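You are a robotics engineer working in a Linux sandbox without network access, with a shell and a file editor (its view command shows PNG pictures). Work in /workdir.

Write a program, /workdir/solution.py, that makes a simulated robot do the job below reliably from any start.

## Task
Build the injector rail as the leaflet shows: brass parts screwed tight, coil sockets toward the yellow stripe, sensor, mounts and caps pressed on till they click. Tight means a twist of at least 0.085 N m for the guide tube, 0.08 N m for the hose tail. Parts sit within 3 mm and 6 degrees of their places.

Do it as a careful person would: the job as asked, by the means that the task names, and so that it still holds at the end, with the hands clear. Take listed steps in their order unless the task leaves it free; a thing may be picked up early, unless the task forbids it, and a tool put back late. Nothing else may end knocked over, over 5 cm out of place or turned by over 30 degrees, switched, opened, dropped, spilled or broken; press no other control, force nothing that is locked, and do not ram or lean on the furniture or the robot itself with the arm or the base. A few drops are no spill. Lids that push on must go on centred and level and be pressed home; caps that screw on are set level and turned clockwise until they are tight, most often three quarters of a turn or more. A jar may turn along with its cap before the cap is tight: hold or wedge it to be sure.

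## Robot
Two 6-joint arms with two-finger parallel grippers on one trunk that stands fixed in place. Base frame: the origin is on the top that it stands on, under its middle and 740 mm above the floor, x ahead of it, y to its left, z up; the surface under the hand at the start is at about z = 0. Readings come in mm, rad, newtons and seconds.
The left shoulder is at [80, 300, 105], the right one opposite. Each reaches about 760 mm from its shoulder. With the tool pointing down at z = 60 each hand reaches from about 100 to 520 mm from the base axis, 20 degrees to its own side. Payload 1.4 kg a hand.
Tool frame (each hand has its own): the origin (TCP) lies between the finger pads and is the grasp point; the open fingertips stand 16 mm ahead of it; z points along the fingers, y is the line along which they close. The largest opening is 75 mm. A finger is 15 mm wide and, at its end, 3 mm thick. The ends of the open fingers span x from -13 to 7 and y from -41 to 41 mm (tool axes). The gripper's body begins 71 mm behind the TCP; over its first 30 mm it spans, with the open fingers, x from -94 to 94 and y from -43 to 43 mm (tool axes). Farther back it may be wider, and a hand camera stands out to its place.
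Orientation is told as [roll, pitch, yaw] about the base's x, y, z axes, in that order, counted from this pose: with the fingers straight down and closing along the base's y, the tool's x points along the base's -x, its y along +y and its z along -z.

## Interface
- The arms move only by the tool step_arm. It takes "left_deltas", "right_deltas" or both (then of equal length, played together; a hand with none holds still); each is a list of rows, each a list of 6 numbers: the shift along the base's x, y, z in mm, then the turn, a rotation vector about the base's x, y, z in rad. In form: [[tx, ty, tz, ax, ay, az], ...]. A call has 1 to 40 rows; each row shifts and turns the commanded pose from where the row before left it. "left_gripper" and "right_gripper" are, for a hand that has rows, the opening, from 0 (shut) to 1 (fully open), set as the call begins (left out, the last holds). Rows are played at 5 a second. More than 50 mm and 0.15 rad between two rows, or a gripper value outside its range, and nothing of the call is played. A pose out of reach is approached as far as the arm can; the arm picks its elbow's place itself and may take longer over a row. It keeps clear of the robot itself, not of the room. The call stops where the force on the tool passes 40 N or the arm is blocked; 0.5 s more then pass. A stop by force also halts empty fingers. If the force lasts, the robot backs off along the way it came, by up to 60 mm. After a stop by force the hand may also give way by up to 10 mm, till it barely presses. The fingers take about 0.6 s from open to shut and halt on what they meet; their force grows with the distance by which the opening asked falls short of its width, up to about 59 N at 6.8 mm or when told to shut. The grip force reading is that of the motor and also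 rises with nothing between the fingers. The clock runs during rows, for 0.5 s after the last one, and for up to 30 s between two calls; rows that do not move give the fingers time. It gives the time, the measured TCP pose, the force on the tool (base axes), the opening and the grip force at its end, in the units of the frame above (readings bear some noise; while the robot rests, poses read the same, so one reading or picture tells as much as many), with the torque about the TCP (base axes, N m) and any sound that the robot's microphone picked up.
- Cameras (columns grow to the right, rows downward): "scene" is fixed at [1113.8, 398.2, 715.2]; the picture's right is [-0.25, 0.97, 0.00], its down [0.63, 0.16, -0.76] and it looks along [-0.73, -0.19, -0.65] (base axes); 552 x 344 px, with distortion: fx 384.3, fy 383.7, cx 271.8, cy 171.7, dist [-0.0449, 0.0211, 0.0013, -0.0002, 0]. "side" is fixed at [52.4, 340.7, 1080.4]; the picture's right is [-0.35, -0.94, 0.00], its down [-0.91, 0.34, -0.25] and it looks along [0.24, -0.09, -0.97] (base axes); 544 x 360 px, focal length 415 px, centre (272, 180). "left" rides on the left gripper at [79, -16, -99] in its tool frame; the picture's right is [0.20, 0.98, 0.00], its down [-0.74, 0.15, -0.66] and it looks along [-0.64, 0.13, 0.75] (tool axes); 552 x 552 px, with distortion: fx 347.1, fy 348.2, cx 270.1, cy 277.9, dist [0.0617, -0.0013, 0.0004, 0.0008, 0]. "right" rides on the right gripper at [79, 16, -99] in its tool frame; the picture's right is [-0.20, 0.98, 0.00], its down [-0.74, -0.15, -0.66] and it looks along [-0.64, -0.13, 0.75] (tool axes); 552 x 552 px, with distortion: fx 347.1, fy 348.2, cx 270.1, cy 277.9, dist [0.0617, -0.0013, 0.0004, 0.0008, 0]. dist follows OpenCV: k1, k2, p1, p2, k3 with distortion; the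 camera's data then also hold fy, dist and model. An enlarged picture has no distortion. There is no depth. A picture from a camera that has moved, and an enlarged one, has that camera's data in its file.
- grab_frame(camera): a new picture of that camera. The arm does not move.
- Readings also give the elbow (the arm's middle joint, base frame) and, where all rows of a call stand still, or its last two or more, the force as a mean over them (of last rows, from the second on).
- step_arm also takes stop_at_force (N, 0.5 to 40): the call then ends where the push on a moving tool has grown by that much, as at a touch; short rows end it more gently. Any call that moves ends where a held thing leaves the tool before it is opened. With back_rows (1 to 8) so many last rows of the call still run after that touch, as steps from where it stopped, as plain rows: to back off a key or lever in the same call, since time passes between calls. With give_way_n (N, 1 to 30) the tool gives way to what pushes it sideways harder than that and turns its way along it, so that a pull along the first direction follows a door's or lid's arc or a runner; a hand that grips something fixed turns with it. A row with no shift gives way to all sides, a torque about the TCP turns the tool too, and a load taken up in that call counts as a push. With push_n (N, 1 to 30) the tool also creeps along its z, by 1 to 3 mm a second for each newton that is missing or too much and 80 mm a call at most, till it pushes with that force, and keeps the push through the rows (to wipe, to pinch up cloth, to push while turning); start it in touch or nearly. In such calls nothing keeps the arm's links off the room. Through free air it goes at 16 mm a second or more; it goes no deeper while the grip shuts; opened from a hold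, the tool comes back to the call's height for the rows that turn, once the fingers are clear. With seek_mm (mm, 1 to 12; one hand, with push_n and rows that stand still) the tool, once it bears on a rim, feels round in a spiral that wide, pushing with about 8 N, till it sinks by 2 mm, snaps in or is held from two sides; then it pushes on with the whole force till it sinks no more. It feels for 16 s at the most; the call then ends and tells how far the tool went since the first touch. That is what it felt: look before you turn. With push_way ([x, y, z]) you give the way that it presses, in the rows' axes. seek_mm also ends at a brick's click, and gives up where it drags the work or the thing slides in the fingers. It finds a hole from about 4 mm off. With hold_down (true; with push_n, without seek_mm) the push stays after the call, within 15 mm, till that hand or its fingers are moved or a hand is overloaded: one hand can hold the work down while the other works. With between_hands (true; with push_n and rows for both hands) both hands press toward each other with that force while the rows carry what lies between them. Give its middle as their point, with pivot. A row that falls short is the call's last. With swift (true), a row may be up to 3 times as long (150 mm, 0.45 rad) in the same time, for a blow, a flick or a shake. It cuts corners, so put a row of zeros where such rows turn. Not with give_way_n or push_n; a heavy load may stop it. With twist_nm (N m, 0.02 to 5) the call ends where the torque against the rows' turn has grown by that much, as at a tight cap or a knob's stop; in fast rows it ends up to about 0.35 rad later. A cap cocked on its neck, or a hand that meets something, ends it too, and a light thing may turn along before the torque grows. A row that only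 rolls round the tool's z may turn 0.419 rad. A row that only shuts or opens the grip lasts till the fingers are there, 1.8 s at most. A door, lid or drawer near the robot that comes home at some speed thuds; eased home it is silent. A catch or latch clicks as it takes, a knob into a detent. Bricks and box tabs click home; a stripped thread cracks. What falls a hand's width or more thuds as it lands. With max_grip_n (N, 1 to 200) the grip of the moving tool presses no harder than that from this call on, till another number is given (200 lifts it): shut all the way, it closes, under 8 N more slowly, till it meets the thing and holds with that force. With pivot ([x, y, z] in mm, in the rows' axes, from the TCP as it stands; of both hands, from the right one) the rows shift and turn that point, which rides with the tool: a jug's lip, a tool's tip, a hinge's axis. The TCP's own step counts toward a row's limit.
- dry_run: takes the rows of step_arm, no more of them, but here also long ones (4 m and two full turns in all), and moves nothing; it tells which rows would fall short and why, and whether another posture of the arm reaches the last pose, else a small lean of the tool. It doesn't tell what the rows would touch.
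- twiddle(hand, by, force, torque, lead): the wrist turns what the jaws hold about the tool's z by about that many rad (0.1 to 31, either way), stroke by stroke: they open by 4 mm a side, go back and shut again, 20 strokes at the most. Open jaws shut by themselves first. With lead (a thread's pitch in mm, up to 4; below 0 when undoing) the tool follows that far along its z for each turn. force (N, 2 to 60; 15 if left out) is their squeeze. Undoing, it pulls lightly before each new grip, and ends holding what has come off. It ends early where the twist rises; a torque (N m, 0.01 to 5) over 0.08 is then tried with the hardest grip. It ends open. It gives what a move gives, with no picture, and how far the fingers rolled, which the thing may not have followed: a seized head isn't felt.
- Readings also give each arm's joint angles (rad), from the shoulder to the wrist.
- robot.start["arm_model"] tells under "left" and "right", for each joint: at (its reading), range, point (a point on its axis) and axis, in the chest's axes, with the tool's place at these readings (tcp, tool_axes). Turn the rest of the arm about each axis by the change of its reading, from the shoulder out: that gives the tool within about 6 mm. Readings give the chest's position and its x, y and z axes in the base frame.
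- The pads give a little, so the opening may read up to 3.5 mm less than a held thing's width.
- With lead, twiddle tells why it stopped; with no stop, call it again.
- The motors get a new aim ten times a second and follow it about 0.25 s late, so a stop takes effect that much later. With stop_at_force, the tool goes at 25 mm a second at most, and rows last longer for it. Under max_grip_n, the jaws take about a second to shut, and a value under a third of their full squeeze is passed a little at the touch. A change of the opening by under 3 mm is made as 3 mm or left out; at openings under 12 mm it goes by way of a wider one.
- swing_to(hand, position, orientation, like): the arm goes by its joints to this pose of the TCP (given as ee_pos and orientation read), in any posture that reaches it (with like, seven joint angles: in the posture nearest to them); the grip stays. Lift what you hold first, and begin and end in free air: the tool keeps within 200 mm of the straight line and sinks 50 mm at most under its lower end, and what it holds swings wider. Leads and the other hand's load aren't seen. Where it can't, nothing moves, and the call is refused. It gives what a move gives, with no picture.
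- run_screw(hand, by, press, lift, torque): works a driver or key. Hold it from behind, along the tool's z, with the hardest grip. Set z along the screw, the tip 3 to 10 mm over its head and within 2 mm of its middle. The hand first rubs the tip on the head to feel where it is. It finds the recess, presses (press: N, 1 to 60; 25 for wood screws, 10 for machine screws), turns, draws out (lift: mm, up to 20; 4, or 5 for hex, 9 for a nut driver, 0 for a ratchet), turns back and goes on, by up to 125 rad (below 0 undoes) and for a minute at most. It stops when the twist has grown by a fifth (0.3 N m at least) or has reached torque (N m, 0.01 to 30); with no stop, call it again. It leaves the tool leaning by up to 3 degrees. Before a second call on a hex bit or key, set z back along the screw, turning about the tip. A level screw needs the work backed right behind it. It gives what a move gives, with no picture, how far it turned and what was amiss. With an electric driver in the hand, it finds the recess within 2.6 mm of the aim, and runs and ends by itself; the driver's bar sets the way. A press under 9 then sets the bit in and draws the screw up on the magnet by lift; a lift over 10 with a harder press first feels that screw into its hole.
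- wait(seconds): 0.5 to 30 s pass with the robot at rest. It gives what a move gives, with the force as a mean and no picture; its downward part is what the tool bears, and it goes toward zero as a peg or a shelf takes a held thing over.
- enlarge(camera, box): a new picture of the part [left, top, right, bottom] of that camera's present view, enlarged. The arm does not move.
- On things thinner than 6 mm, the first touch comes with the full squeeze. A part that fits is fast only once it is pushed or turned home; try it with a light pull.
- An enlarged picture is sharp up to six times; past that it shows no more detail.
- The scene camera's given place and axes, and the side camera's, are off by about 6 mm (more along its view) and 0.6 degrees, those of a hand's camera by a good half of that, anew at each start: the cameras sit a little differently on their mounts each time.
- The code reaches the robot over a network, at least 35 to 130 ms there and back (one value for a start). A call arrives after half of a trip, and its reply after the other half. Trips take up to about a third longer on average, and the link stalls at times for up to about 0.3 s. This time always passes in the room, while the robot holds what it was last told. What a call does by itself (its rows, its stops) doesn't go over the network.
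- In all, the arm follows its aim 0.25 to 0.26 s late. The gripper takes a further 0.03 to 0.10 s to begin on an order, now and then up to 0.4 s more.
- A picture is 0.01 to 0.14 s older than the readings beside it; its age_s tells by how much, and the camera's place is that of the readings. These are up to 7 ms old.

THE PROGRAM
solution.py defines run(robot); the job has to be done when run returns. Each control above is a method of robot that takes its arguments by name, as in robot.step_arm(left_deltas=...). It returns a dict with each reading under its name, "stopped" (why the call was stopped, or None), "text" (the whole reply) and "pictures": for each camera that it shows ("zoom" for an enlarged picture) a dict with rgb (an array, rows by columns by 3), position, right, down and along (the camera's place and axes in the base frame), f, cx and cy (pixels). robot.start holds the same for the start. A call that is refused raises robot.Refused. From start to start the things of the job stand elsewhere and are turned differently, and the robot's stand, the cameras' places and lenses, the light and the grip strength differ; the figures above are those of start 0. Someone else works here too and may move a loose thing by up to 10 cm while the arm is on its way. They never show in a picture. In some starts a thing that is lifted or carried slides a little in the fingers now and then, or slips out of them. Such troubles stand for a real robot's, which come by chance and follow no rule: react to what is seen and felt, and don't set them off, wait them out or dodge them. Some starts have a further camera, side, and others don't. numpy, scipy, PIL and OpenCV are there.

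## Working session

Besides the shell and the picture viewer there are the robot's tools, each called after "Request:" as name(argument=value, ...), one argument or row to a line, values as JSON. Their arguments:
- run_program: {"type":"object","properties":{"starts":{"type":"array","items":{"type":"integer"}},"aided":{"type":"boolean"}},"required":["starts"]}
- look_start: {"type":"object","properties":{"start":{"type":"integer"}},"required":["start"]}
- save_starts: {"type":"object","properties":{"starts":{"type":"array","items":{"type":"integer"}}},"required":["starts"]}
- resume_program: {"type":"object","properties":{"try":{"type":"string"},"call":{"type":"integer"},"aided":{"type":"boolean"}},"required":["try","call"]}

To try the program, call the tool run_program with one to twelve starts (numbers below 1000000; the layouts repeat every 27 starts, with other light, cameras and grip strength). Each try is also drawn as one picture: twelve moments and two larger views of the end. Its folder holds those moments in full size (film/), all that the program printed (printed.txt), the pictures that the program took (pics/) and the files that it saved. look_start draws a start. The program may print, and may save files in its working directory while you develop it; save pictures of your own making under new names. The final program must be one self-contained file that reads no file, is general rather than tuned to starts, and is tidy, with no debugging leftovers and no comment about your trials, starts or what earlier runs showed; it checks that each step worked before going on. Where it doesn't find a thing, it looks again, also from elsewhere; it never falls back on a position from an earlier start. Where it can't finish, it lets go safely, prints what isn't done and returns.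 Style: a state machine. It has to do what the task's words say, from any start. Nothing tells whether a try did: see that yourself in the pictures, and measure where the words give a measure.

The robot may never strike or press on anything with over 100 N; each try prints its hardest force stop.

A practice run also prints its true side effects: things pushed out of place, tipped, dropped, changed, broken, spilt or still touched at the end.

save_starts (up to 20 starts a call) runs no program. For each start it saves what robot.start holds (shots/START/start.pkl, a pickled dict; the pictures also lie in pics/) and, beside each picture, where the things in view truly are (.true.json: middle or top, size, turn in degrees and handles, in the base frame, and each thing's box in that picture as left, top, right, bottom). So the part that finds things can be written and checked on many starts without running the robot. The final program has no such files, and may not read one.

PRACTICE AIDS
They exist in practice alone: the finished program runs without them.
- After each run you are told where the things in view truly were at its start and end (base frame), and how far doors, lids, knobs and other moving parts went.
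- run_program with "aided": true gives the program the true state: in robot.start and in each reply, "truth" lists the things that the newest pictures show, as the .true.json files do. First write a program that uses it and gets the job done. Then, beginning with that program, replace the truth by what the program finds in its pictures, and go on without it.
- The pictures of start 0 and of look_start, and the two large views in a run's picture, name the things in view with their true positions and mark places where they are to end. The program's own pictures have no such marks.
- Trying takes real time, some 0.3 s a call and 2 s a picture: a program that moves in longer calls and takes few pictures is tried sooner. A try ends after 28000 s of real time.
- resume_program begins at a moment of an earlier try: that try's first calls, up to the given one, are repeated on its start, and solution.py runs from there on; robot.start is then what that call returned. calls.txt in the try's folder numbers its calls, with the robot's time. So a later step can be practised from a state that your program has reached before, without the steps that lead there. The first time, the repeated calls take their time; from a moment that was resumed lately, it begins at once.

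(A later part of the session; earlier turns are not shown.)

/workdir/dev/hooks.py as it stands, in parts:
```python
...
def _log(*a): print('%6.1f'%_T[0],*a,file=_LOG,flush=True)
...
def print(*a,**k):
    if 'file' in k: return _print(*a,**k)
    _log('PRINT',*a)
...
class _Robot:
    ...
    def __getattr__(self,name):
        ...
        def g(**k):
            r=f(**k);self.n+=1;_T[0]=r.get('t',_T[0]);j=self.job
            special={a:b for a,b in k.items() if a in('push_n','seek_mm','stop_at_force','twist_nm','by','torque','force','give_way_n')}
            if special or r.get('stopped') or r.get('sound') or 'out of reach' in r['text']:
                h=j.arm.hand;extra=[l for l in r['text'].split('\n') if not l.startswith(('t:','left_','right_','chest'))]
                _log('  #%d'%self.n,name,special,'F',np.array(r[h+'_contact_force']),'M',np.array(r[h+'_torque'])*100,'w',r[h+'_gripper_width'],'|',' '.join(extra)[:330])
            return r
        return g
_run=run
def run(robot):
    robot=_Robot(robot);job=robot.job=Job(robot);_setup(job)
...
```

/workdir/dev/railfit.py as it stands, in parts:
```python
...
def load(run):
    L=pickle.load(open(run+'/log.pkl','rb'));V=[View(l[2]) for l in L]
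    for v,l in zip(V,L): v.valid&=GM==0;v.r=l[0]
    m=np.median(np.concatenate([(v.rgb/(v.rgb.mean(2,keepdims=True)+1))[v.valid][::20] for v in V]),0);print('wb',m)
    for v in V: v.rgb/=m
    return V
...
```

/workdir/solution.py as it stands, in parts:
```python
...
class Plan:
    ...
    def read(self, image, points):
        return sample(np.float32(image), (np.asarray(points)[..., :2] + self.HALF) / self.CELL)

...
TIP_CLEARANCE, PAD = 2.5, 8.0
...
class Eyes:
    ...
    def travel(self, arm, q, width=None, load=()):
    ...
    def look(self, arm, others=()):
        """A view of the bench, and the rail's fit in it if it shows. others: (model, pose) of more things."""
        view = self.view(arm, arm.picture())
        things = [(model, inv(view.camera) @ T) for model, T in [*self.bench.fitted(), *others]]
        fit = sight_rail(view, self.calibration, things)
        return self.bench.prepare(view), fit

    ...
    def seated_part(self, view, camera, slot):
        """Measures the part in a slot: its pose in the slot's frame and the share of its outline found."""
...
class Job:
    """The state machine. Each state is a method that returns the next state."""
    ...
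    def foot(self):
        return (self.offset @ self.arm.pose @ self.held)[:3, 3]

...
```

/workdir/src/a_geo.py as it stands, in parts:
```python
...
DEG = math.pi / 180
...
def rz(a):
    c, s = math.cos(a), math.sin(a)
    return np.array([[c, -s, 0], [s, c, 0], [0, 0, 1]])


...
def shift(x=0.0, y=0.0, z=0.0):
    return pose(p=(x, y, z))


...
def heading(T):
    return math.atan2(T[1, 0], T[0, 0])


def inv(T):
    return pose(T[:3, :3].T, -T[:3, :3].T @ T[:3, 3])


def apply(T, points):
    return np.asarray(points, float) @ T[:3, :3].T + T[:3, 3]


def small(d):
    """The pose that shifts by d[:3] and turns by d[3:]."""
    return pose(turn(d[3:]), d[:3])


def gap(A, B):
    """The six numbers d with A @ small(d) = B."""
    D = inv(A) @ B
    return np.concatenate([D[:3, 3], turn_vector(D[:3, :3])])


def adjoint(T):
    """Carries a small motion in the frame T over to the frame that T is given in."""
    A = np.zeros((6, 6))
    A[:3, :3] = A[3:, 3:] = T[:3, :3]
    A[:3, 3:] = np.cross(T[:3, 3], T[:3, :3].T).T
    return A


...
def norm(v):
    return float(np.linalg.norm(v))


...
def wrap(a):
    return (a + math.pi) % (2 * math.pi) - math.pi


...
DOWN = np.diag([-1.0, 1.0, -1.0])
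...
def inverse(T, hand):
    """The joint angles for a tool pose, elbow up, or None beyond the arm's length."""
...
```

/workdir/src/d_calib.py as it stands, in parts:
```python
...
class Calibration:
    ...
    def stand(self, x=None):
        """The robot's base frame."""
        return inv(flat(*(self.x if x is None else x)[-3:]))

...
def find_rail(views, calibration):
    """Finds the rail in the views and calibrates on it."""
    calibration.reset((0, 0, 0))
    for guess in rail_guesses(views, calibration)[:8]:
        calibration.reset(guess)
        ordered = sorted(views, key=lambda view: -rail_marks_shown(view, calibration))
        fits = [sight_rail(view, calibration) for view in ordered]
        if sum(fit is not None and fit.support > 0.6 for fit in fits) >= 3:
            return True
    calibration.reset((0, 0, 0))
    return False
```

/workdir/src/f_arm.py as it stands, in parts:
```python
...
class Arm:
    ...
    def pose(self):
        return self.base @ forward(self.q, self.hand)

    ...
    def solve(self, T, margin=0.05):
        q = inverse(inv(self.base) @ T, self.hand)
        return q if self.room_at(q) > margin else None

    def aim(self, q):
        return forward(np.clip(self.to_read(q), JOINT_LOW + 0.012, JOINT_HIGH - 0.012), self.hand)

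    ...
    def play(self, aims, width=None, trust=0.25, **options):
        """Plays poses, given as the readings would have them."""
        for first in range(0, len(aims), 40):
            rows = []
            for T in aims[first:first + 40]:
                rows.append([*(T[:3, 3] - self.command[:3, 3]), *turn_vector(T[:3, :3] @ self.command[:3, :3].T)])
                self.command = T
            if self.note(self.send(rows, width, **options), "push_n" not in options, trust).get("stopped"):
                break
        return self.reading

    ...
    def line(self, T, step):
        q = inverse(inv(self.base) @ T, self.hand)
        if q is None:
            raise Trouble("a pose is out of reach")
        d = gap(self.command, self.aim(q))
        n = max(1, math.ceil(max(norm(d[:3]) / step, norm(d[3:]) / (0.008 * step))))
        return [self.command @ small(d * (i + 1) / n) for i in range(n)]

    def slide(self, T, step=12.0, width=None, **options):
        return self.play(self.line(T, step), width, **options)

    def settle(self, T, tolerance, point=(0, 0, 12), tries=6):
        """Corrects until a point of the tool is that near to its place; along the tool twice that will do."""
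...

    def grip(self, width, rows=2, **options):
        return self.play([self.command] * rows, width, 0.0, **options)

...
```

```bash
cd /workdir && cat runs/012_start10/log.txt | cut -c1-200; ls runs/012_start10 runs/012_start10/pics; tail -45 runs/012_start11/log.txt | cut -c1-330; cat runs/012_start11/printed.txt | tail -12 | cut -c1-400
```

```text
   0.0 START #0 
runs/012_start10:
calls.txt
film
film.png
log.txt
pics
printed.txt
solution.py

runs/012_start10/pics:
000_left.json
000_left.png
000_right.json
000_right.png
000_scene.json
000_scene.png
000_side.json
000_side.png
006_left.json
006_left.png
009_left.json
009_left.png
011_left.json
011_left.png
014_left.json
014_left.png
016_left.json
016_left.png
018_left.json
018_left.png
021_left.json
021_left.png
023_left.json
023_left.png
 580.4   settle 0.6
 580.4   foot [-0.2 -0.2 13.3] ax [ 0.  -0.1]
 580.4 INSERT #229 
 599.4   #230 step_arm {'push_n': 25, 'seek_mm': 4} F [-0.9  2.3 23.5] M [-157.  131.  -53.] w 16.6 | left joints allow a turn about the tool's z of: [0.873, -3.316] the left tool went since the first touch: [-5.2, 0.6, 3.1] stops so far: 1, the hardest at 40 N
 599.4   foot [ 0.4 -4.2  0.2] ax [-7.4  2.8]
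 599.4 LET_GO #230 
 602.5 CHECK #232 sensor -104
 602.5   look ok sup 0.79 len 206 sur 2.8
 602.5   seated sensor p[ 0.1 -0.   0.6] ax[-0.3 -2.4 57.2] yaw 2 sup 0.90
 602.5 FIND #233 hose tail 104
 602.5 Traceback (most recent call last):
  File "solution.py", line 1926, in run
    try: job.run()
         ~~~~~~~^^
  File "solution.py", line 1681, in run
    state = state()
  File "solution.py", line 1922, in g
    r=f(self)
  File "solution.py", line 1718, in find
    view, _ = self.eyes.go_and_look(self.arm, part.centre)
              ~~~~~~~~~~~~~~~~~~~~~^^^^^^^^^^^^^^^^^^^^^^^
  File "solution.py", line 1592, in go_and_look
    self.travel(arm, q)
    ~~~~~~~~~~~^^^^^^^^
  File "solution.py", line 1542, in travel
    stopped = arm.follow(route, width).get("stopped")
              ~~~~~~~~~~^^^^^^^^^^^^^^
  File "solution.py", line 1168, in follow
    return self.play(aims + aims[-1:], width)
           ~~~~~~~~~^^^^^^^^^^^^^^^^^^^^^^^^^
  File "solution.py", line 1152, in play
    if self.note(self.send(rows, width, **options), "push_n" not in options, trust).get("stopped"):
                 ~~~~~~~~~^^^^^^^^^^^^^^^^^^^^^^^^
  File "solution.py", line 1143, in send
    return self.robot.step_arm(**{self.hand + "_deltas": [[float(x) for x in row] for row in rows]}, **options)
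           ~~~~~~~~~~~~~~~~~~~^^^^^^^^^^^^^^^^^^^^^^^^^^^^^^^^^^^^^^^^^^^^^^^^^^^^^^^^^^^^^^^^^^^^^^^^^^^^^^^^^
  File "solution.py", line 1908, in g
    r=f(**k);self.n+=1;_T[0]=r.get('t',_T[0]);j=self.job
           ~~~~~~~~~~~~^^
Refused: row 1 steps farther than a row can; nothing moved

CRASH *k);self.n+=1;_T[0]=r.get('t',_T[0]);j=self.job
           ~~~~~~~~~~~~^^
Refused: row 1 steps farther than a row can; nothing moved

t 602 #####. fail 0
```

```bash
cd /workdir && python3 - <<'E'
import json,glob
for s in (9,11):
    names={}
    for f in glob.glob(f'shots/{s}/pics/*.true.json'):
        d=json.load(open(f))
        L=d if isinstance(d,list) else d.get('things',d)
        for t in L:
            names[t.get('name')]=t
    print(s,sorted(names))
print(list(names.values())[0])
E
grep -n "INSERT" -A3 runs/012_start11/log.txt | grep -v "^--" | cut -c1-300 | head -50; cat runs/012_start11/printed.txt | head -20 | cut -c1-300
```

```text
9 ['coil cap', 'guide tube', 'injector coil', 'plunger']
11 ['coil cap', 'guide tube', 'injector coil', 'plunger']
{'name': 'plunger', 'centre': [417.0, 102.0, 13.0], 'size': [12.0, 12.0, 26.0], 'yaw': 56.0, 'tilt': 0, 'foot_top_z': [0.0, 26.0]}
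26:  85.7 INSERT #55 
27- 103.9   #56 step_arm {'push_n': 6, 'seek_mm': 4} F [-4.8  0.6  8.3] M [ 4. 12.  6.] w 10.5 | left joints allow a turn about the tool's z of: [1.92, -2.269] the left tool went since the first touch: [0.3, -0.1, -0.1]
28- 103.9   foot [ 1.1 -1.  -0.9] ax [-0.2  0.2]
29- 103.9 LET_GO #56 
49: 132.0 INSERT #79 
50- 150.1   #80 step_arm {'push_n': 6, 'seek_mm': 4} F [ 0.1 -0.1  8.2] M [ 7. 20.  5.] w 10.5 | left joints allow a turn about the tool's z of: [2.094, -2.094] the left tool went since the first touch: [0.3, -0.2, -0.1]
51- 150.1   foot [ 0.5 -0.2 -0.1] ax [-0.3 -0.1]
52- 150.1 LET_GO #80 
92: 237.0 INSERT #138 
93- 256.0   #139 step_arm {'push_n': 6, 'seek_mm': 4} F [-0.9 -1.3 10.3] M [ 11.  24. -11.] w 15.9 | left joints allow a turn about the tool's z of: [1.92, -2.269] the left tool went since the first touch: [0.1, 0.0, -1.1]
94- 256.0   foot [0.1 2.3 2.8] ax [ 0.9 -0.4]
95- 256.0 SCREW #139 
143: 510.7 INSERT #193 
144- 529.0   #194 step_arm {'push_n': 25, 'seek_mm': 4} F [ 2.3  0.4 12.5] M [10. 11.  0.] w 18.6 | left joints allow a turn about the tool's z of: [2.443, -1.92] the left tool went since the first touch: [0.0, 0.2, -0.2]
145- 529.0   foot [ 1.5 -1.6 -0.4] ax [-0.8  0.9]
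146- 529.0 LET_GO #194 
176: 580.4 INSERT #229 
177- 599.4   #230 step_arm {'push_n': 25, 'seek_mm': 4} F [-0.9  2.3 23.5] M [-157.  131.  -53.] w 16.6 | left joints allow a turn about the tool's z of: [0.873, -3.316] the left tool went since the first touch: [-5.2, 0.6, 3.1] stops so far: 1, the hardest at 40 N
178- 599.4   foot [ 0.4 -4.2  0.2] ax [-7.4  2.8]
179- 599.4 LET_GO #230 
CRASH *k);self.n+=1;_T[0]=r.get('t',_T[0]);j=self.job
           ~~~~~~~~~~~~^^
Refused: row 1 steps farther than a row can; nothing moved

t 602 #####. fail 0
```

```bash
cd /workdir && python3 - <<'E'
import cv2,glob,numpy as np
F=sorted(glob.glob('runs/012_start10/pics/0*_left.png'))[1:]
ims=[cv2.resize(cv2.imread(f),(368,368),interpolation=cv2.INTER_AREA) for f in F]
cv2.imwrite('/tmp/a.png',np.vstack([np.hstack(ims[:4]),np.hstack(ims[4:8])]))
E
```

```text
(no output)
```

View /tmp/a.png

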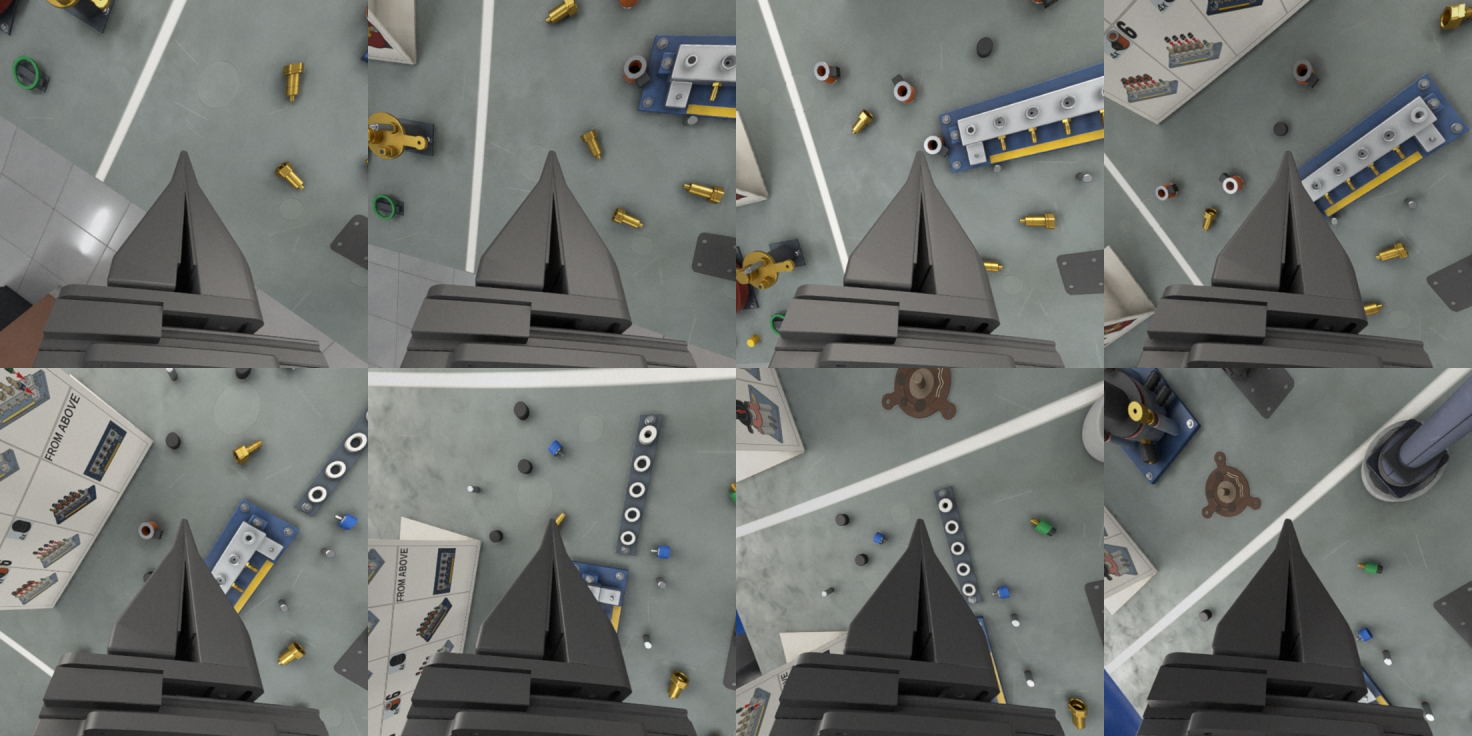

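View /workdir/runs/012_start11/film.png

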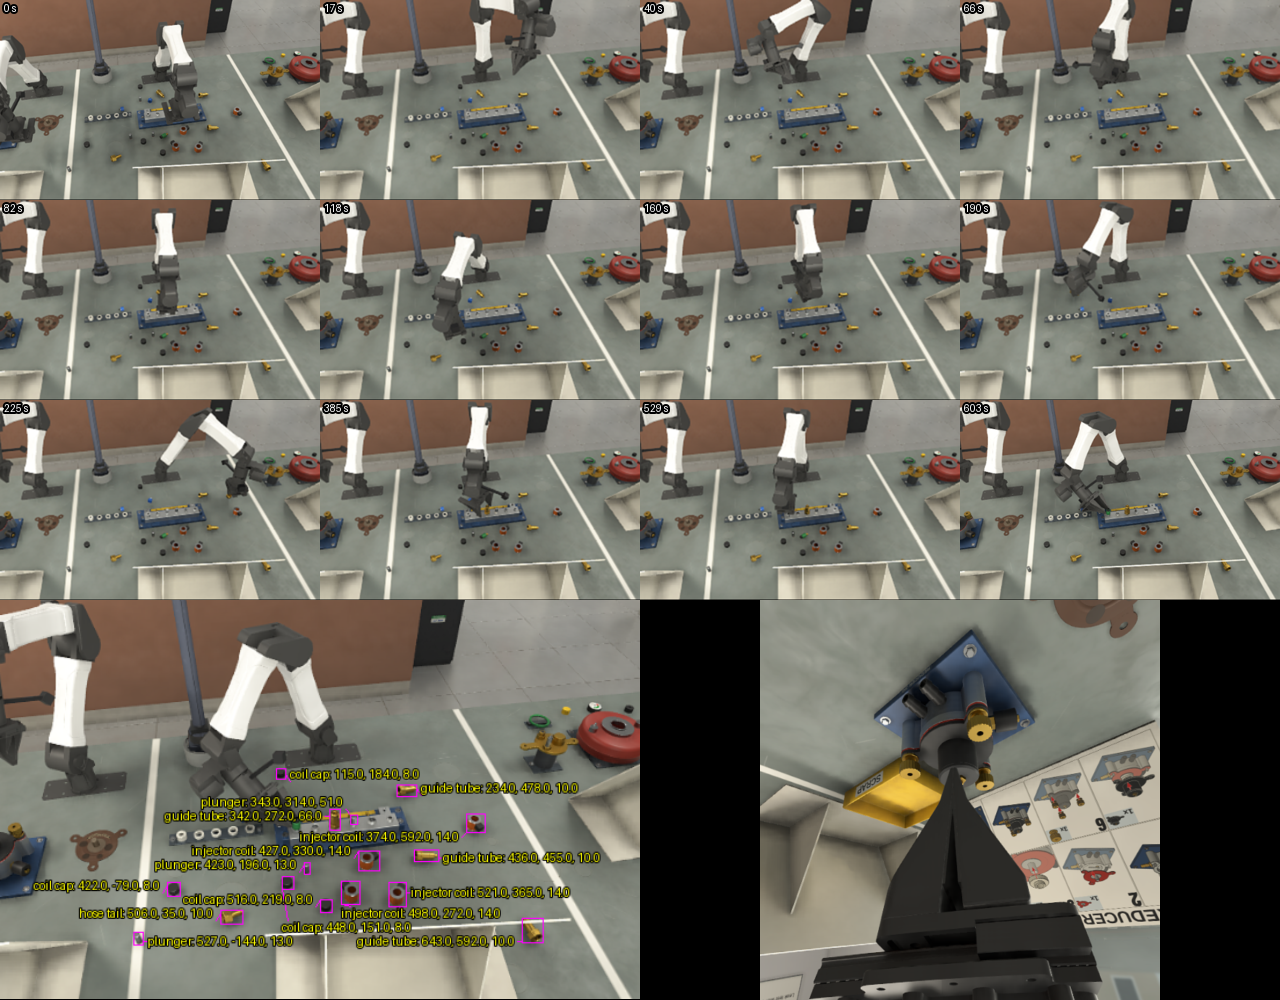

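```bash
cd /workdir && tail -8 runs/012_start11/calls.txt | cut -c1-500; ls runs/012_start11/pics | tail -8; sed -n 92,130p runs/012_start11/log.txt | cut -c1-420
```

```text
226 577.9 s step_arm
227 578.8 s step_arm
228 579.6 s step_arm
229 580.4 s step_arm
230 599.4 s step_arm
231 600.6 s step_arm
232 602.5 s step_arm
233 602.6 s grab_frame
250_zoom.json
250_zoom.png
256_zoom.json
256_zoom.png
259_left.json
259_left.png
268_left.json
268_left.png
 237.0 INSERT #138 
 256.0   #139 step_arm {'push_n': 6, 'seek_mm': 4} F [-0.9 -1.3 10.3] M [ 11.  24. -11.] w 15.9 | left joints allow a turn about the tool's z of: [1.92, -2.269] the left tool went since the first touch: [0.1, 0.0, -1.1]
 256.0   foot [0.1 2.3 2.8] ax [ 0.9 -0.4]
 256.0 SCREW #139 
 317.5   #140 twiddle {'by': 6.3, 'torque': 0.12} F [0.1 0.4 0.5] M [2. 0. 0.] w 75.0 | fingers rolled: 1.606 strokes: 4
 317.5   z [-1.1 -4.6 -1.7] q5 -2.02
 384.9   #141 twiddle {'by': 6.3, 'torque': 0.12} F [ 0.3  0.8 -0.5] M [-1.  4.  0.] w 75.0 | fingers rolled: 0.035 strokes: 2
 384.9   z [ -2.5  -8.  -11.1] q5 -2.02
 437.7   #142 twiddle {'by': 6.3, 'torque': 0.12} F [-0.5  0.5 -0.3] M [ 0. -4.  3.] w 0.0 | fingers rolled: 0.0 strokes: 0 stopped: the grip shut on nothing
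 437.7   z [-31.1   0.7 -17.1] q5 -2.01
 437.7   foot [-31.1   0.7 -17.1] ax [ 4.  -4.5]
 437.7 LET_GO #142 
 440.8 CHECK #144 guide tube -21
 440.8   look ok sup 0.60 len 245 sur 1.7
 440.8   seated guide tube p[0.3 0.6 4.7] ax[-0.6 -0.2 57.3] yaw 20 sup 0.98
 440.8 FIND #145 mount -104
 444.9   look ok sup 0.88 len 143 sur 1.8
 444.9 PLAN #147 
 444.9   plan mount lying [-112.1  -81.    10. ] score 0.88 left cost 23.7 tilt -90 skew 0 sq True open 38 -> ('lying', array([-180., -240.,   10.]))
 444.9 PICK #147 
 449.5   loose mount lying sup 0.76 d[ 1.6  0.6 -1.5] z-1.5 dyaw -4
 450.5   settle 2.5
 452.0   settle 1.7
 454.6   held ['0.84', '0.82'] w19.1 was p[-6.9 -0.  10.1] ax[57.3  0.  -0.1] now p[-8.1  0.8 10.3] ax[57.3 -0.1 -1. ]
 454.6 SET_DOWN #154 
 461.7   settle 1.3
 464.4 FIND #159 mount -104
 466.1   look no rail
 466.1 PLAN #161 
 466.1   plan mount lying [-176.2 -241.7   10. ] score 0.86 left cost 17.7 tilt -46 skew 0 sq True open 38 -> ('upright', array([-180. , -240. ,   12.5]))
 466.1 PICK #161 
 470.6   loose mount lying sup 0.98 d[-0.4  0.6  0.6] z0.6 dyaw 2
 471.6   settle 1.4
 473.9   settle 0.3
 476.5   held ['0.80', '0.83'] w18.6 was p[-10.2  -0.   19.7] ax[ 41.2   0.  -39.8] now p[-10.2   0.6  19.8] ax[ 41.6   0.1 -39.5]
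 476.5 SET_DOWN #169 
 486.9   settle 0.7
 489.6 FIND #175 mount -104
 492.2   look no rail
```

```bash
cd /workdir && python3 - <<'E'
import re
p='src/f_arm.py';s=open(p).read()
s=s.replace('''        """Plays poses, given as the readings would have them."""
        for first''','''        """Plays poses, given as the readings would have them."""
        aims = [T for A, B in zip([self.command, *aims], aims) for T in between(A, B, 45, 0.14)]
        for first''')
s=s.replace('''        d = gap(self.command, self.aim(q))
        n = max(1, math.ceil(max(norm(d[:3]) / step, norm(d[3:]) / (0.008 * step))))
        return [self.command @ small(d * (i + 1) / n) for i in range(n)]
''','''        return between(self.command, self.aim(q), step, 0.008 * step)
''')
s=s.replace('''    def grip(self''','''    def push(self, force, aims=None, rows=5, **options):
        """Pushes straight down."""
        here, lower = (self.aim(inverse(inv(self.base) @ shift(z=z) @ self.pose, self.hand))[:3, 3] for z in (0, -5))
        way = [float(x) for x in (lower - here) / norm(lower - here)]
        return self.play(aims or [self.command] * rows, push_n=force, push_way=way, **options)

    def grip(self''')
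open(p,'w').write(s)
p='src/a_geo.py';s=open(p).read()
s=s.replace('''def adjoint(T)''','''def between(A, B, mm, rad):
    """Even steps from one pose to another, none longer than given."""
    d = gap(A, B)
    n = max(1, math.ceil(max(norm(d[:3]) / mm, norm(d[3:]) / rad)))
    return [A @ small(d * (i + 1) / n) for i in range(n)]


def adjoint(T)''')
open(p,'w').write(s)
p='src/d_calib.py';s=open(p).read()
s=s.replace("if sum(fit is not None and fit.support > 0.6 for fit in fits) >= 3:","if sum(fit.length for fit in fits if fit is not None and fit.support > 0.6) > 250:")
open(p,'w').write(s)
p='dev/hooks.py';s=open(p).read()
s=s.replace("r=f(**k);self.n+=1;","r=f(**k);self.n+=1;self.last=r;")
s=s.replace("if not l.startswith(('t:','left_','right_','chest'))]","if not l.startswith(('t:','left_','right_','chest','left joints allow','right joints allow','truth'))]")
s=s.replace("_run=run\n",'''def _truth(job,near=None,r=14):
    L=job.arm.robot.last.get('truth') or [];out=[]
    near=job.slot.pose[:3,3] if near is None else near
    for t in L:
        c=apply(job.calibration.stand(),t['centre'])
        if norm((c-near)[:2])<r: out.append('%s z%s yaw%s tilt%s'%(t['name'],t.get('foot_top_z'),t.get('yaw'),t.get('tilt')))
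    return out
_run=run
''')
open(p,'w').write(s)
E
cat > dev/x2.py <<'E'
def _setup(job):
    S=job.bench.slots;job.bench.slots=[S[i] for i in (1,5,11)]
def _insert(self):
    arm,slot=self.arm,self.slot
    arm.push(4,rows=10);_log('  foot',self.foot()-slot.pose[:3,3])
    if self.foot()[2]>slot.entry-2:
        arm.push(6,rows=3,seek_mm=4);_log('  foot',self.foot()-slot.pose[:3,3])
    slot.filled=True
    return self.screw if slot.fastening=='screw' else self.let_go
Job.insert=_insert
def _screw(self):
    a,slot=self.arm,self.slot;kind=slot.kind
    def at(yaw,z): return pose(rz(yaw)@DOWN,(*slot.pose[:2,3],z))
    W=2*kind.radius+12
    z=slot.pose[2,3]+4+kind.grips[1]+PAD
    yaws=[y*DEG for y in range(0,360,5)]
    Q={y:a.solve(at(y,z),0.15) for y in yaws};Q={y:q for y,q in Q.items() if q is not None}
    y0=max(Q,key=lambda y:Q[y][5]);span=min(3.2,(len(Q)-1)*5*DEG)
    _log('  span',len(Q)*5,'q5 %.2f'%Q[y0][5]);y0-=((len(Q)-1)*5*DEG-span)/2
    def arc(ya,yb,z,step=0.13):
        n=math.ceil(abs(yb-ya)/step)
        return [a.aim(inverse(inv(a.base)@at(y,z),a.hand)) for y in np.linspace(ya,yb,n+1)[1:]]
    def seen(tag):
        view,fit=self.eyes.look(a);cam=view.camera if fit is None else inv(fit.pose)
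        self.eyes.seated_part(view,cam,slot);_log('  TRUTH',tag,_truth(self))
    a.grip(W);self.held=None;_log('  opened',a.pose[:3,3]-slot.pose[:3,3])
    T=shift(z=35)@a.pose;a.slide(T,8);_log('  rose',a.pose[:3,3]-T[:3,3])
    self.eyes.travel(a,a.solve(at(y0,z+35),0));seen('before')
    a.slide(at(y0,z),8)
    for k in range(12):
        a.settle(at(y0,z),1.0,tries=3)
        a.grip(0,rows=5,max_grip_n=(15 if k<9 else 30 if k<11 else 200))
        A=arc(y0,y0-span,z)
        A=[shift(z=a.command[2,3]-A[0][2,3])@T for T in A]
        r=a.push(3,A,twist_nm=0.2 if k<10 else 0.6)
        turned=wrap(y0-span/2-heading(a.pose@DOWN))+span/2
        _log('  stroke %d turned %.2f of %.2f'%(k,turned,span),'tcp',a.pose[:3,3]-at(0,z)[:3,3],'ax',a.pose[:2,2]*57.3,'gripF',r[a.hand+'_gripper_force'])
        a.grip(W,max_grip_n=200);_log('  opened',a.pose[:3,3]-at(0,z)[:3,3])
        a.play(arc(y0-turned,y0,z));_log('  back',a.pose[:3,3]-at(0,z)[:3,3])
        seen('')
    return self.let_go
Job.screw=_screw
E
cat src/*.py dev/hooks.py dev/x2.py > solution.py; python3 -c "import ast;ast.parse(open('solution.py').read())"
```

```text
(no output)
```

Request:
run_program(
  starts=[10,11,0],
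  aided=true,
)

```text
start 10: the program ran to its end; ended at 184 s after 124 calls; force stops 0; side effects: ir guide is still touched; picture: runs/013_start10/film.png
truly, at the start (base frame, mm): plunger middle [205.0, 233.0, 13.0], turned 69.0 degrees; injector coil middle [323.0, 530.0, 14.0], turned -49.0 degrees; plunger middle [260.0, 448.0, 13.0], turned 29.0 degrees; injector coil middle [506.0, 679.0, 14.0], turned -18.0 degrees; plunger middle [543.0, 95.0, 13.0], turned -31.0 degrees; injector coil middle [473.0, 334.0, 14.0], turned -82.0 degrees; plunger middle [214.0, 339.0, 13.0], turned 63.0 degrees; injector coil middle [431.0, 558.0, 14.0], turned 101.0 degrees; guide tube middle [406.0, 654.0, 10.0], turned 115.0 degrees; coil cap middle [452.0, -31.0, 8.0], turned 135.0 degrees; guide tube middle [98.0, 507.0, 10.0], turned -108.0 degrees; coil cap middle [440.0, 421.0, 8.0], turned 176.0 degrees; guide tube middle [214.0, 579.0, 10.0], turned -149.0 degrees; coil cap middle [502.0, 180.0, 8.0], turned -23.0 degrees; guide tube middle [161.0, 414.0, 10.0], turned 80.0 degrees; coil cap middle [444.0, 55.0, 8.0], turned 137.0 degrees
truly, at the end (base frame, mm): injector coil middle [323.0, 530.0, 14.0], turned -49.0 degrees; plunger middle [260.0, 448.0, 13.0], turned 29.0 degrees; injector coil middle [506.0, 679.0, 14.0], turned -18.0 degrees; plunger middle [543.0, 95.0, 13.0], turned -31.0 degrees; injector coil middle [473.0, 334.0, 14.0], turned -82.0 degrees; plunger middle [214.0, 339.0, 13.0], turned 63.0 degrees; injector coil middle [431.0, 558.0, 14.0], turned 101.0 degrees; guide tube middle [406.0, 654.0, 10.0], turned 115.0 degrees; coil cap middle [452.0, -31.0, 8.0], turned 135.0 degrees; guide tube middle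 [322.0, 345.0, 66.0], turned 3.0 degrees; coil cap middle [440.0, 421.0, 8.0], turned 176.0 degrees; guide tube middle [214.0, 579.0, 10.0], turned -149.0 degrees; coil cap middle [502.0, 180.0, 8.0], turned -23.0 degrees; guide tube middle [161.0, 414.0, 10.0], turned 80.0 degrees; coil cap middle [444.0, 55.0, 8.0], turned 137.0 degrees; hose tail middle [382.0, 148.0, 10.0], turned -123.0 degrees
CRASH self)
  File "solution.py", line 1985, in _screw
    turned=wrap(y0-span/2-heading(a.pose@DOWN))+span/2
                                  ~~~~~~^~~~~
ValueError: matmul: Input operand 1 has a mismatch in its core dimension 0, with gufunc signature (n?,k),(k,m?)->(n?,m?) (size 3 is different from 4)

t 184 #.. fail 0

start 11: the program ran to its end; ended at 187 s after 118 calls; force stops 0; side effects: ir guide is still touched; picture: runs/013_start11/film.png
truly, at the start (base frame, mm): plunger middle [527.0, -144.0, 13.0], turned 135.0 degrees; injector coil middle [521.0, 365.0, 14.0], turned -131.0 degrees; plunger middle [208.0, 171.0, 13.0], turned -29.0 degrees; injector coil middle [374.0, 592.0, 14.0], turned 105.0 degrees; plunger middle [423.0, 196.0, 13.0], turned 125.0 degrees; injector coil middle [498.0, 272.0, 14.0], turned -68.0 degrees; plunger middle [417.0, 102.0, 13.0], turned 56.0 degrees; injector coil middle [427.0, 330.0, 14.0], turned -157.0 degrees; guide tube middle [234.0, 478.0, 10.0], turned 99.0 degrees; coil cap middle [448.0, 151.0, 8.0], turned -158.0 degrees; guide tube middle [643.0, 592.0, 10.0], turned -178.0 degrees; coil cap middle [422.0, -79.0, 8.0], turned -76.0 degrees; guide tube middle [436.0, 455.0, 10.0], turned 83.0 degrees; coil cap middle [516.0, 219.0, 8.0], turned 161.0 degrees; guide tube middle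 [192.0, 275.0, 10.0], turned 30.0 degrees; coil cap middle [115.0, 184.0, 8.0], turned 155.0 degrees
truly, at the end (base frame, mm): plunger middle [527.0, -144.0, 13.0], turned 135.0 degrees; injector coil middle [521.0, 365.0, 14.0], turned -131.0 degrees; injector coil middle [374.0, 592.0, 14.0], turned 105.0 degrees; plunger middle [423.0, 196.0, 13.0], turned 125.0 degrees; injector coil middle [498.0, 272.0, 14.0], turned -68.0 degrees; plunger middle [417.0, 102.0, 13.0], turned 56.0 degrees; injector coil middle [427.0, 330.0, 14.0], turned -157.0 degrees; guide tube middle [234.0, 478.0, 10.0], turned 99.0 degrees; coil cap middle [448.0, 151.0, 8.0], turned -158.0 degrees; guide tube middle [643.0, 592.0, 10.0], turned -178.0 degrees; coil cap middle [422.0, -79.0, 8.0], turned -76.0 degrees; guide tube middle [436.0, 455.0, 10.0], turned 83.0 degrees; coil cap middle [516.0, 219.0, 8.0], turned 161.0 degrees; guide tube middle [342.0, 272.0, 66.0], turned -143.0 degrees; coil cap middle [115.0, 184.0, 8.0], turned 155.0 degrees; hose tail middle [506.0, 35.0, 10.0], turned 110.0 degrees
CRASH self)
  File "solution.py", line 1985, in _screw
    turned=wrap(y0-span/2-heading(a.pose@DOWN))+span/2
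                                  ~~~~~~^~~~~
ValueError: matmul: Input operand 1 has a mismatch in its core dimension 0, with gufunc signature (n?,k),(k,m?)->(n?,m?) (size 3 is different from 4)

t 186 #.. fail 0

start 0: the program ran to its end; ended at 235 s after 143 calls; force stops 0; side effects: ir guide is still touched; picture: runs/013_start0/film.png
truly, at the start (base frame, mm): plunger middle [505.0, 112.0, 13.0], turned -59.0 degrees; injector coil middle [173.0, 92.0, 14.0], turned 153.0 degrees; plunger middle [476.0, -133.0, 13.0], turned -12.0 degrees; injector coil middle [428.0, 80.0, 14.0], turned 104.0 degrees; plunger middle [406.0, 149.0, 13.0], turned 46.0 degrees; injector coil middle [379.0, 378.0, 14.0], turned 15.0 degrees; plunger middle [80.0, -22.0, 13.0], turned -127.0 degrees; injector coil middle [444.0, 235.0, 14.0], turned -154.0 degrees; guide tube middle [351.0, 483.0, 10.0], turned -8.0 degrees; coil cap middle [352.0, -183.0, 8.0], turned -120.0 degrees; guide tube middle [266.0, 465.0, 10.0], turned -32.0 degrees; coil cap middle [445.0, 134.0, 8.0], turned -98.0 degrees; guide tube middle [653.0, 457.0, 10.0], turned 97.0 degrees; coil cap middle [415.0, -12.0, 8.0], turned 142.0 degrees; guide tube middle [211.0, 366.0, 10.0], turned -71.0 degrees; coil cap middle [470.0, 6.0, 8.0], turned 173.0 degrees
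truly, at the end (base frame, mm): plunger middle [505.0, 112.0, 13.0], turned -59.0 degrees; injector coil middle [173.0, 92.0, 14.0], turned 153.0 degrees; plunger middle [476.0, -133.0, 13.0], turned -12.0 degrees; injector coil middle [428.0, 80.0, 14.0], turned 104.0 degrees; injector coil middle [379.0, 378.0, 14.0], turned 15.0 degrees; plunger middle [80.0, -22.0, 13.0], turned -127.0 degrees; injector coil middle [444.0, 235.0, 14.0], turned -154.0 degrees; guide tube middle [351.0, 483.0, 10.0], turned -8.0 degrees; coil cap middle [352.0, -183.0, 8.0], turned -120.0 degrees; guide tube middle [322.0, 119.0, 66.0], turned -135.0 degrees; coil cap middle [445.0, 134.0, 8.0], turned -98.0 degrees; guide tube middle [653.0, 457.0, 10.0], turned 97.0 degrees; coil cap middle [415.0, -12.0, 8.0], turned 142.0 degrees; guide tube middle [139.0, -67.0, 24.0], turned 98.0 degrees; coil cap middle [470.0, 6.0, 8.0], turned 173.0 degrees; hose tail middle [472.0, -72.0, 10.0], turned 21.0 degrees
CRASH self)
  File "solution.py", line 1985, in _screw
    turned=wrap(y0-span/2-heading(a.pose@DOWN))+span/2
                                  ~~~~~~^~~~~
ValueError: matmul: Input operand 1 has a mismatch in its core dimension 0, with gufunc signature (n?,k),(k,m?)->(n?,m?) (size 3 is different from 4)

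t 235 #.. fail 1
```

```bash
cd /workdir; sed -i 's/heading(a.pose@DOWN)/heading(a.pose[:3,:3]@DOWN)/' dev/x2.py && cat src/*.py dev/hooks.py dev/x2.py > solution.py; grep -v "settle\|look ok" runs/013_start0/log.txt | cut -c1-260 | head -70
```

```text
   0.0 START #0 
  50.5   look no rail
  60.2   parts gui/l(317,339)83 gui/l(-117,219)87 gui/l(-68,321)89 gui/l(15,345)85 hos/l(170,-202)66 mou/l(-47,-438)87 mou/l(92,-271)82 sen/l(-120,-124)81 coi/u(111,-55)82 coi/u(125,97)65 coi/u(-139,-63)64 coi/u(48,248)70 cap/u(58,-320)78 cap/u(109,-144)76 cap
  60.2 FIND #37 plunger -21
  70.7 PLAN #39 
  70.7   plan plunger upright [91.2 16.5 12.9] score 0.68 left cost 2.8 tilt -0 skew 0 sq True open 30 -> slot
  70.7 PICK #39 
  77.9   loose plunger upright sup 0.84 d[ 1.2 -0.9 -1.6] z-1.6 dyaw 6
  83.9   held ['0.79', '0.78'] w10.5 was p[ 0.6 -0.  31.3] ax[ -0.2   0.  -57.3] now p[-0.7  0.1 30.8] ax[ -0.1   0.3 -57.3]
  83.9 ALIGN #47 
  87.3   held ['0.78', '0.79'] w10.5 was p[-0.7  0.1 30.8] ax[ -0.1   0.3 -57.3] now p[-0.4  0.2 30.8] ax[ -1.1   0.4 -57.3]
  92.5   foot [ 0.4 -0.9 11.2] ax [-0.2 -0. ]
  92.5 INSERT #56 
  95.2   #57 step_arm {'push_n': 4} F [ 2.6 -1.1  5. ] M [2. 6. 2.] w 10.5 | 
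  95.2   foot [ 0.4 -0.5 -0.9]
  95.2   foot [ 0.4 -0.5 -0.9] ax [-0.7  0.1]
  95.2 LET_GO #57 
  98.3 CHECK #59 plunger -21
  98.3   seated plunger p[0.4 0.2 2.2] ax[ 1.3  0.2 57.3] yaw 0 sup 0.60
  98.3 FIND #60 guide tube -21
 101.1   look no rail
 101.1 PLAN #62 
 101.1   plan guide tube lying [-118.4  219.3   10.3] score 0.82 left cost 19.1 tilt 67 skew 0 sq True open 35 -> ('upright', array([-160., -220.,   24.]))
 101.1 PICK #62 
 106.7   loose guide tube lying sup 0.95 d[ 0.6 -0.8 -0.9] z-0.9 dyaw -7
 116.4   held ['0.90', '0.89'] w16.0 was p[27.1 -0.  23.9] ax[-52.8   0.  -22.1] now p[27.7 -0.3 23.6] ax[-53.    0.8 -21.7]
 116.4 SET_DOWN #74 
 127.3 FIND #80 guide tube -21
 129.9   look no rail
 129.9 PLAN #82 
 129.9   plan guide tube upright [-158.5 -219.    24. ] score 0.80 left cost 2.1 tilt -0 skew 0 sq True open 35 -> slot
 129.9 PICK #82 
 129.9 PRINT Trouble: no clear way for the arm
 129.9 RECOVER #82 
 135.6 FIND #84 guide tube -21
 140.5   look no rail
 140.5 PLAN #86 
 140.5   plan guide tube lying [-69.4 322.1  10.3] score 0.91 left cost 21.1 tilt -97 skew 0 sq True open 35 -> ('lying', array([-120. ,  360. ,   10.3]))
 140.5 PICK #86 
 148.3   loose guide tube lying sup 0.97 d[ 0.1  0.2 -0.9] z-0.9 dyaw 2
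 155.2   held ['0.98', '0.99'] w16.0 was p[-29.7  -0.    4.2] ax[56.8  0.   7.4] now p[-30.7   0.1   7.5] ax[57.1 -0.2  5.2]
 155.2 SET_DOWN #95 
 167.1 FIND #101 guide tube -21
 168.8   look no rail
 168.8 PLAN #103 
 168.8   plan guide tube lying [-115.7  362.3   10.3] score 0.87 left cost 15.1 tilt -53 skew 0 sq True open 35 -> ('upright', array([120., 220.,  24.]))
 168.8 PICK #103 
 174.5   loose guide tube lying sup 0.80 d[-1.4 -0.5  1.1] z1.1 dyaw -2
 180.5   held ['0.94', '0.95'] w16.0 was p[-23.4   0.   28.6] ax[ 45.8  -0.  -34.4] now p[-23.3   0.2  28.6] ax[ 45.8  -0.2 -34.5]
 180.5 SET_DOWN #111 
 192.0 FIND #117 guide tube -21
 194.4   look no rail
 194.4 PLAN #119 
 194.4   plan guide tube upright [119.8 222.9  24. ] score 0.87 left cost 2.1 tilt -0 skew 0 sq True open 35 -> slot
 194.4 PICK #119 
 200.7   loose guide tube upright sup 0.88 d[-0.3 -2.4 -0.9] z-0.9 dyaw -4
 207.5   held ['0.84', '0.88'] w16.0 was p[ 0.3  0.  38.9] ax[  0.1  -0.  -57.3] now p[-1.3  0.3 37.8] ax[  0.4  -0.4 -57.3]
 207.5 ALIGN #128 
 211.9   held ['0.73', '0.72'] w16.0 was p[-1.3  0.3 37.8] ax[  0.4  -0.4 -57.3] now p[-1.4  0.2 37.9] ax[  0.8   0.  -57.3]
 213.9   foot [ 0.1  0.3 29.1] ax [-0.1 -0.1]
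 213.9 INSERT #133 
 216.5   #134 step_arm {'push_n': 4} F [ 1.7 -1.8  3.2] M [-15.   2.  -1.] w 16.0 | 
 216.5   foot [0.2 0.4 4.1]
 216.5   foot [0.2 0.4 4.1] ax [-0.3  0.1]
 216.5 SCREW #134 
 216.5   span 235 q5 1.92
 217.8   opened [-0.9 -0.4 40.4]
 219.4   rose [ 0.1 -0.1 -7.7]
 223.3   seated guide tube p[ 0.1 -0.5  4.8] ax[ 0.   0.1 57.3] yaw -3 sup 0.99
 223.3   TRUTH before ['plunger z[38.0, 64.0] yaw18.0 tilt0', 'guide tube z[42.0, 90.0] yaw53.0 tilt0']
```

Request:
run_program(
  starts=[10,11,0],
  aided=true,
)

```text
start 10: the program ran to its end; ended at 701 s after 349 calls; force stops 0; side effects: none; picture: runs/014_start10/film.png
truly, at the start (base frame, mm): plunger middle [205.0, 233.0, 13.0], turned 69.0 degrees; injector coil middle [323.0, 530.0, 14.0], turned -49.0 degrees; plunger middle [260.0, 448.0, 13.0], turned 29.0 degrees; injector coil middle [506.0, 679.0, 14.0], turned -18.0 degrees; plunger middle [543.0, 95.0, 13.0], turned -31.0 degrees; injector coil middle [473.0, 334.0, 14.0], turned -82.0 degrees; plunger middle [214.0, 339.0, 13.0], turned 63.0 degrees; injector coil middle [431.0, 558.0, 14.0], turned 101.0 degrees; guide tube middle [406.0, 654.0, 10.0], turned 115.0 degrees; coil cap middle [452.0, -31.0, 8.0], turned 135.0 degrees; guide tube middle [98.0, 507.0, 10.0], turned -108.0 degrees; coil cap middle [440.0, 421.0, 8.0], turned 176.0 degrees; guide tube middle [214.0, 579.0, 10.0], turned -149.0 degrees; coil cap middle [502.0, 180.0, 8.0], turned -23.0 degrees; guide tube middle [161.0, 414.0, 10.0], turned 80.0 degrees; coil cap middle [444.0, 55.0, 8.0], turned 137.0 degrees
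truly, at the end (base frame, mm): injector coil middle [323.0, 530.0, 14.0], turned -49.0 degrees; plunger middle [260.0, 448.0, 13.0], turned 29.0 degrees; injector coil middle [506.0, 679.0, 14.0], turned -18.0 degrees; plunger middle [543.0, 95.0, 13.0], turned -31.0 degrees; injector coil middle [473.0, 334.0, 14.0], turned -82.0 degrees; plunger middle [214.0, 339.0, 13.0], turned 63.0 degrees; injector coil middle [431.0, 558.0, 14.0], turned 101.0 degrees; guide tube middle [406.0, 654.0, 10.0], turned 115.0 degrees; coil cap middle [452.0, -31.0, 8.0], turned 135.0 degrees; guide tube middle [322.0, 345.0, 62.0], turned -170.0 degrees; coil cap middle [440.0, 421.0, 8.0], turned 176.0 degrees; guide tube middle [214.0, 579.0, 10.0], turned -149.0 degrees; coil cap middle [502.0, 180.0, 8.0], turned -23.0 degrees; guide tube middle [161.0, 414.0, 10.0], turned 80.0 degrees; coil cap middle [444.0, 55.0, 8.0], turned 137.0 degrees; hose tail middle [330.0, 470.0, 58.0], turned -152.0 degrees
t 701 ### fail 0

start 11: the program ran to its end; ended at 717 s after 355 calls; force stops 0; side effects: none; picture: runs/014_start11/film.png
truly, at the start (base frame, mm): plunger middle [527.0, -144.0, 13.0], turned 135.0 degrees; injector coil middle [521.0, 365.0, 14.0], turned -131.0 degrees; plunger middle [208.0, 171.0, 13.0], turned -29.0 degrees; injector coil middle [374.0, 592.0, 14.0], turned 105.0 degrees; plunger middle [423.0, 196.0, 13.0], turned 125.0 degrees; injector coil middle [498.0, 272.0, 14.0], turned -68.0 degrees; plunger middle [417.0, 102.0, 13.0], turned 56.0 degrees; injector coil middle [427.0, 330.0, 14.0], turned -157.0 degrees; guide tube middle [234.0, 478.0, 10.0], turned 99.0 degrees; coil cap middle [448.0, 151.0,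 8.0], turned -158.0 degrees; guide tube middle [643.0, 592.0, 10.0], turned -178.0 degrees; coil cap middle [422.0, -79.0, 8.0], turned -76.0 degrees; guide tube middle [436.0, 455.0, 10.0], turned 83.0 degrees; coil cap middle [516.0, 219.0, 8.0], turned 161.0 degrees; guide tube middle [192.0, 275.0, 10.0], turned 30.0 degrees; coil cap middle [115.0, 184.0, 8.0], turned 155.0 degrees
truly, at the end (base frame, mm): plunger middle [527.0, -144.0, 13.0], turned 135.0 degrees; injector coil middle [521.0, 365.0, 14.0], turned -131.0 degrees; injector coil middle [374.0, 592.0, 14.0], turned 105.0 degrees; plunger middle [423.0, 196.0, 13.0], turned 125.0 degrees; injector coil middle [498.0, 272.0, 14.0], turned -68.0 degrees; plunger middle [417.0, 102.0, 13.0], turned 56.0 degrees; injector coil middle [427.0, 330.0, 14.0], turned -157.0 degrees; guide tube middle [234.0, 478.0, 10.0], turned 99.0 degrees; coil cap middle [448.0, 151.0, 8.0], turned -158.0 degrees; guide tube middle [643.0, 592.0, 10.0], turned -178.0 degrees; coil cap middle [422.0, -79.0, 8.0], turned -76.0 degrees; guide tube middle [436.0, 455.0, 10.0], turned 83.0 degrees; coil cap middle [516.0, 219.0, 8.0], turned 161.0 degrees; guide tube middle [342.0, 272.0, 62.0], turned 150.0 degrees; coil cap middle [115.0, 184.0, 8.0], turned 155.0 degrees; hose tail middle [345.0, 397.0, 58.0], turned -160.0 degrees
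t 716 ### fail 0

start 0: the program ran to its end; ended at 751 s after 381 calls; force stops 0; side effects: none; picture: runs/014_start0/film.png
truly, at the start (base frame, mm): plunger middle [505.0, 112.0, 13.0], turned -59.0 degrees; injector coil middle [173.0, 92.0, 14.0], turned 153.0 degrees; plunger middle [476.0, -133.0, 13.0], turned -12.0 degrees; injector coil middle [428.0, 80.0, 14.0], turned 104.0 degrees; plunger middle [406.0, 149.0, 13.0], turned 46.0 degrees; injector coil middle [379.0, 378.0, 14.0], turned 15.0 degrees; plunger middle [80.0, -22.0, 13.0], turned -127.0 degrees; injector coil middle [444.0, 235.0, 14.0], turned -154.0 degrees; guide tube middle [351.0, 483.0, 10.0], turned -8.0 degrees; coil cap middle [352.0, -183.0, 8.0], turned -120.0 degrees; guide tube middle [266.0, 465.0, 10.0], turned -32.0 degrees; coil cap middle [445.0, 134.0, 8.0], turned -98.0 degrees; guide tube middle [653.0, 457.0, 10.0], turned 97.0 degrees; coil cap middle [415.0, -12.0, 8.0], turned 142.0 degrees; guide tube middle [211.0, 366.0, 10.0], turned -71.0 degrees; coil cap middle [470.0, 6.0, 8.0], turned 173.0 degrees
truly, at the end (base frame, mm): plunger middle [505.0, 112.0, 13.0], turned -59.0 degrees; injector coil middle [173.0, 92.0, 14.0], turned 153.0 degrees; plunger middle [476.0, -133.0, 13.0], turned -12.0 degrees; injector coil middle [428.0, 80.0, 14.0], turned 104.0 degrees; injector coil middle [379.0, 378.0, 14.0], turned 15.0 degrees; plunger middle [80.0, -22.0, 13.0], turned -127.0 degrees; injector coil middle [444.0, 235.0, 14.0], turned -154.0 degrees; guide tube middle [351.0, 483.0, 10.0], turned -8.0 degrees; coil cap middle [352.0, -183.0, 8.0], turned -120.0 degrees; guide tube middle [266.0, 465.0, 10.0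], turned -32.0 degrees; coil cap middle [445.0, 134.0, 8.0], turned -98.0 degrees; guide tube middle [653.0, 457.0, 10.0], turned 97.0 degrees; coil cap middle [415.0, -12.0, 8.0], turned 142.0 degrees; guide tube middle [322.0, 119.0, 62.0], turned 27.0 degrees; coil cap middle [470.0, 6.0, 8.0], turned 173.0 degrees; hose tail middle [331.0, 243.0, 58.0], turned -167.0 degrees
t 750 ### fail 0
```

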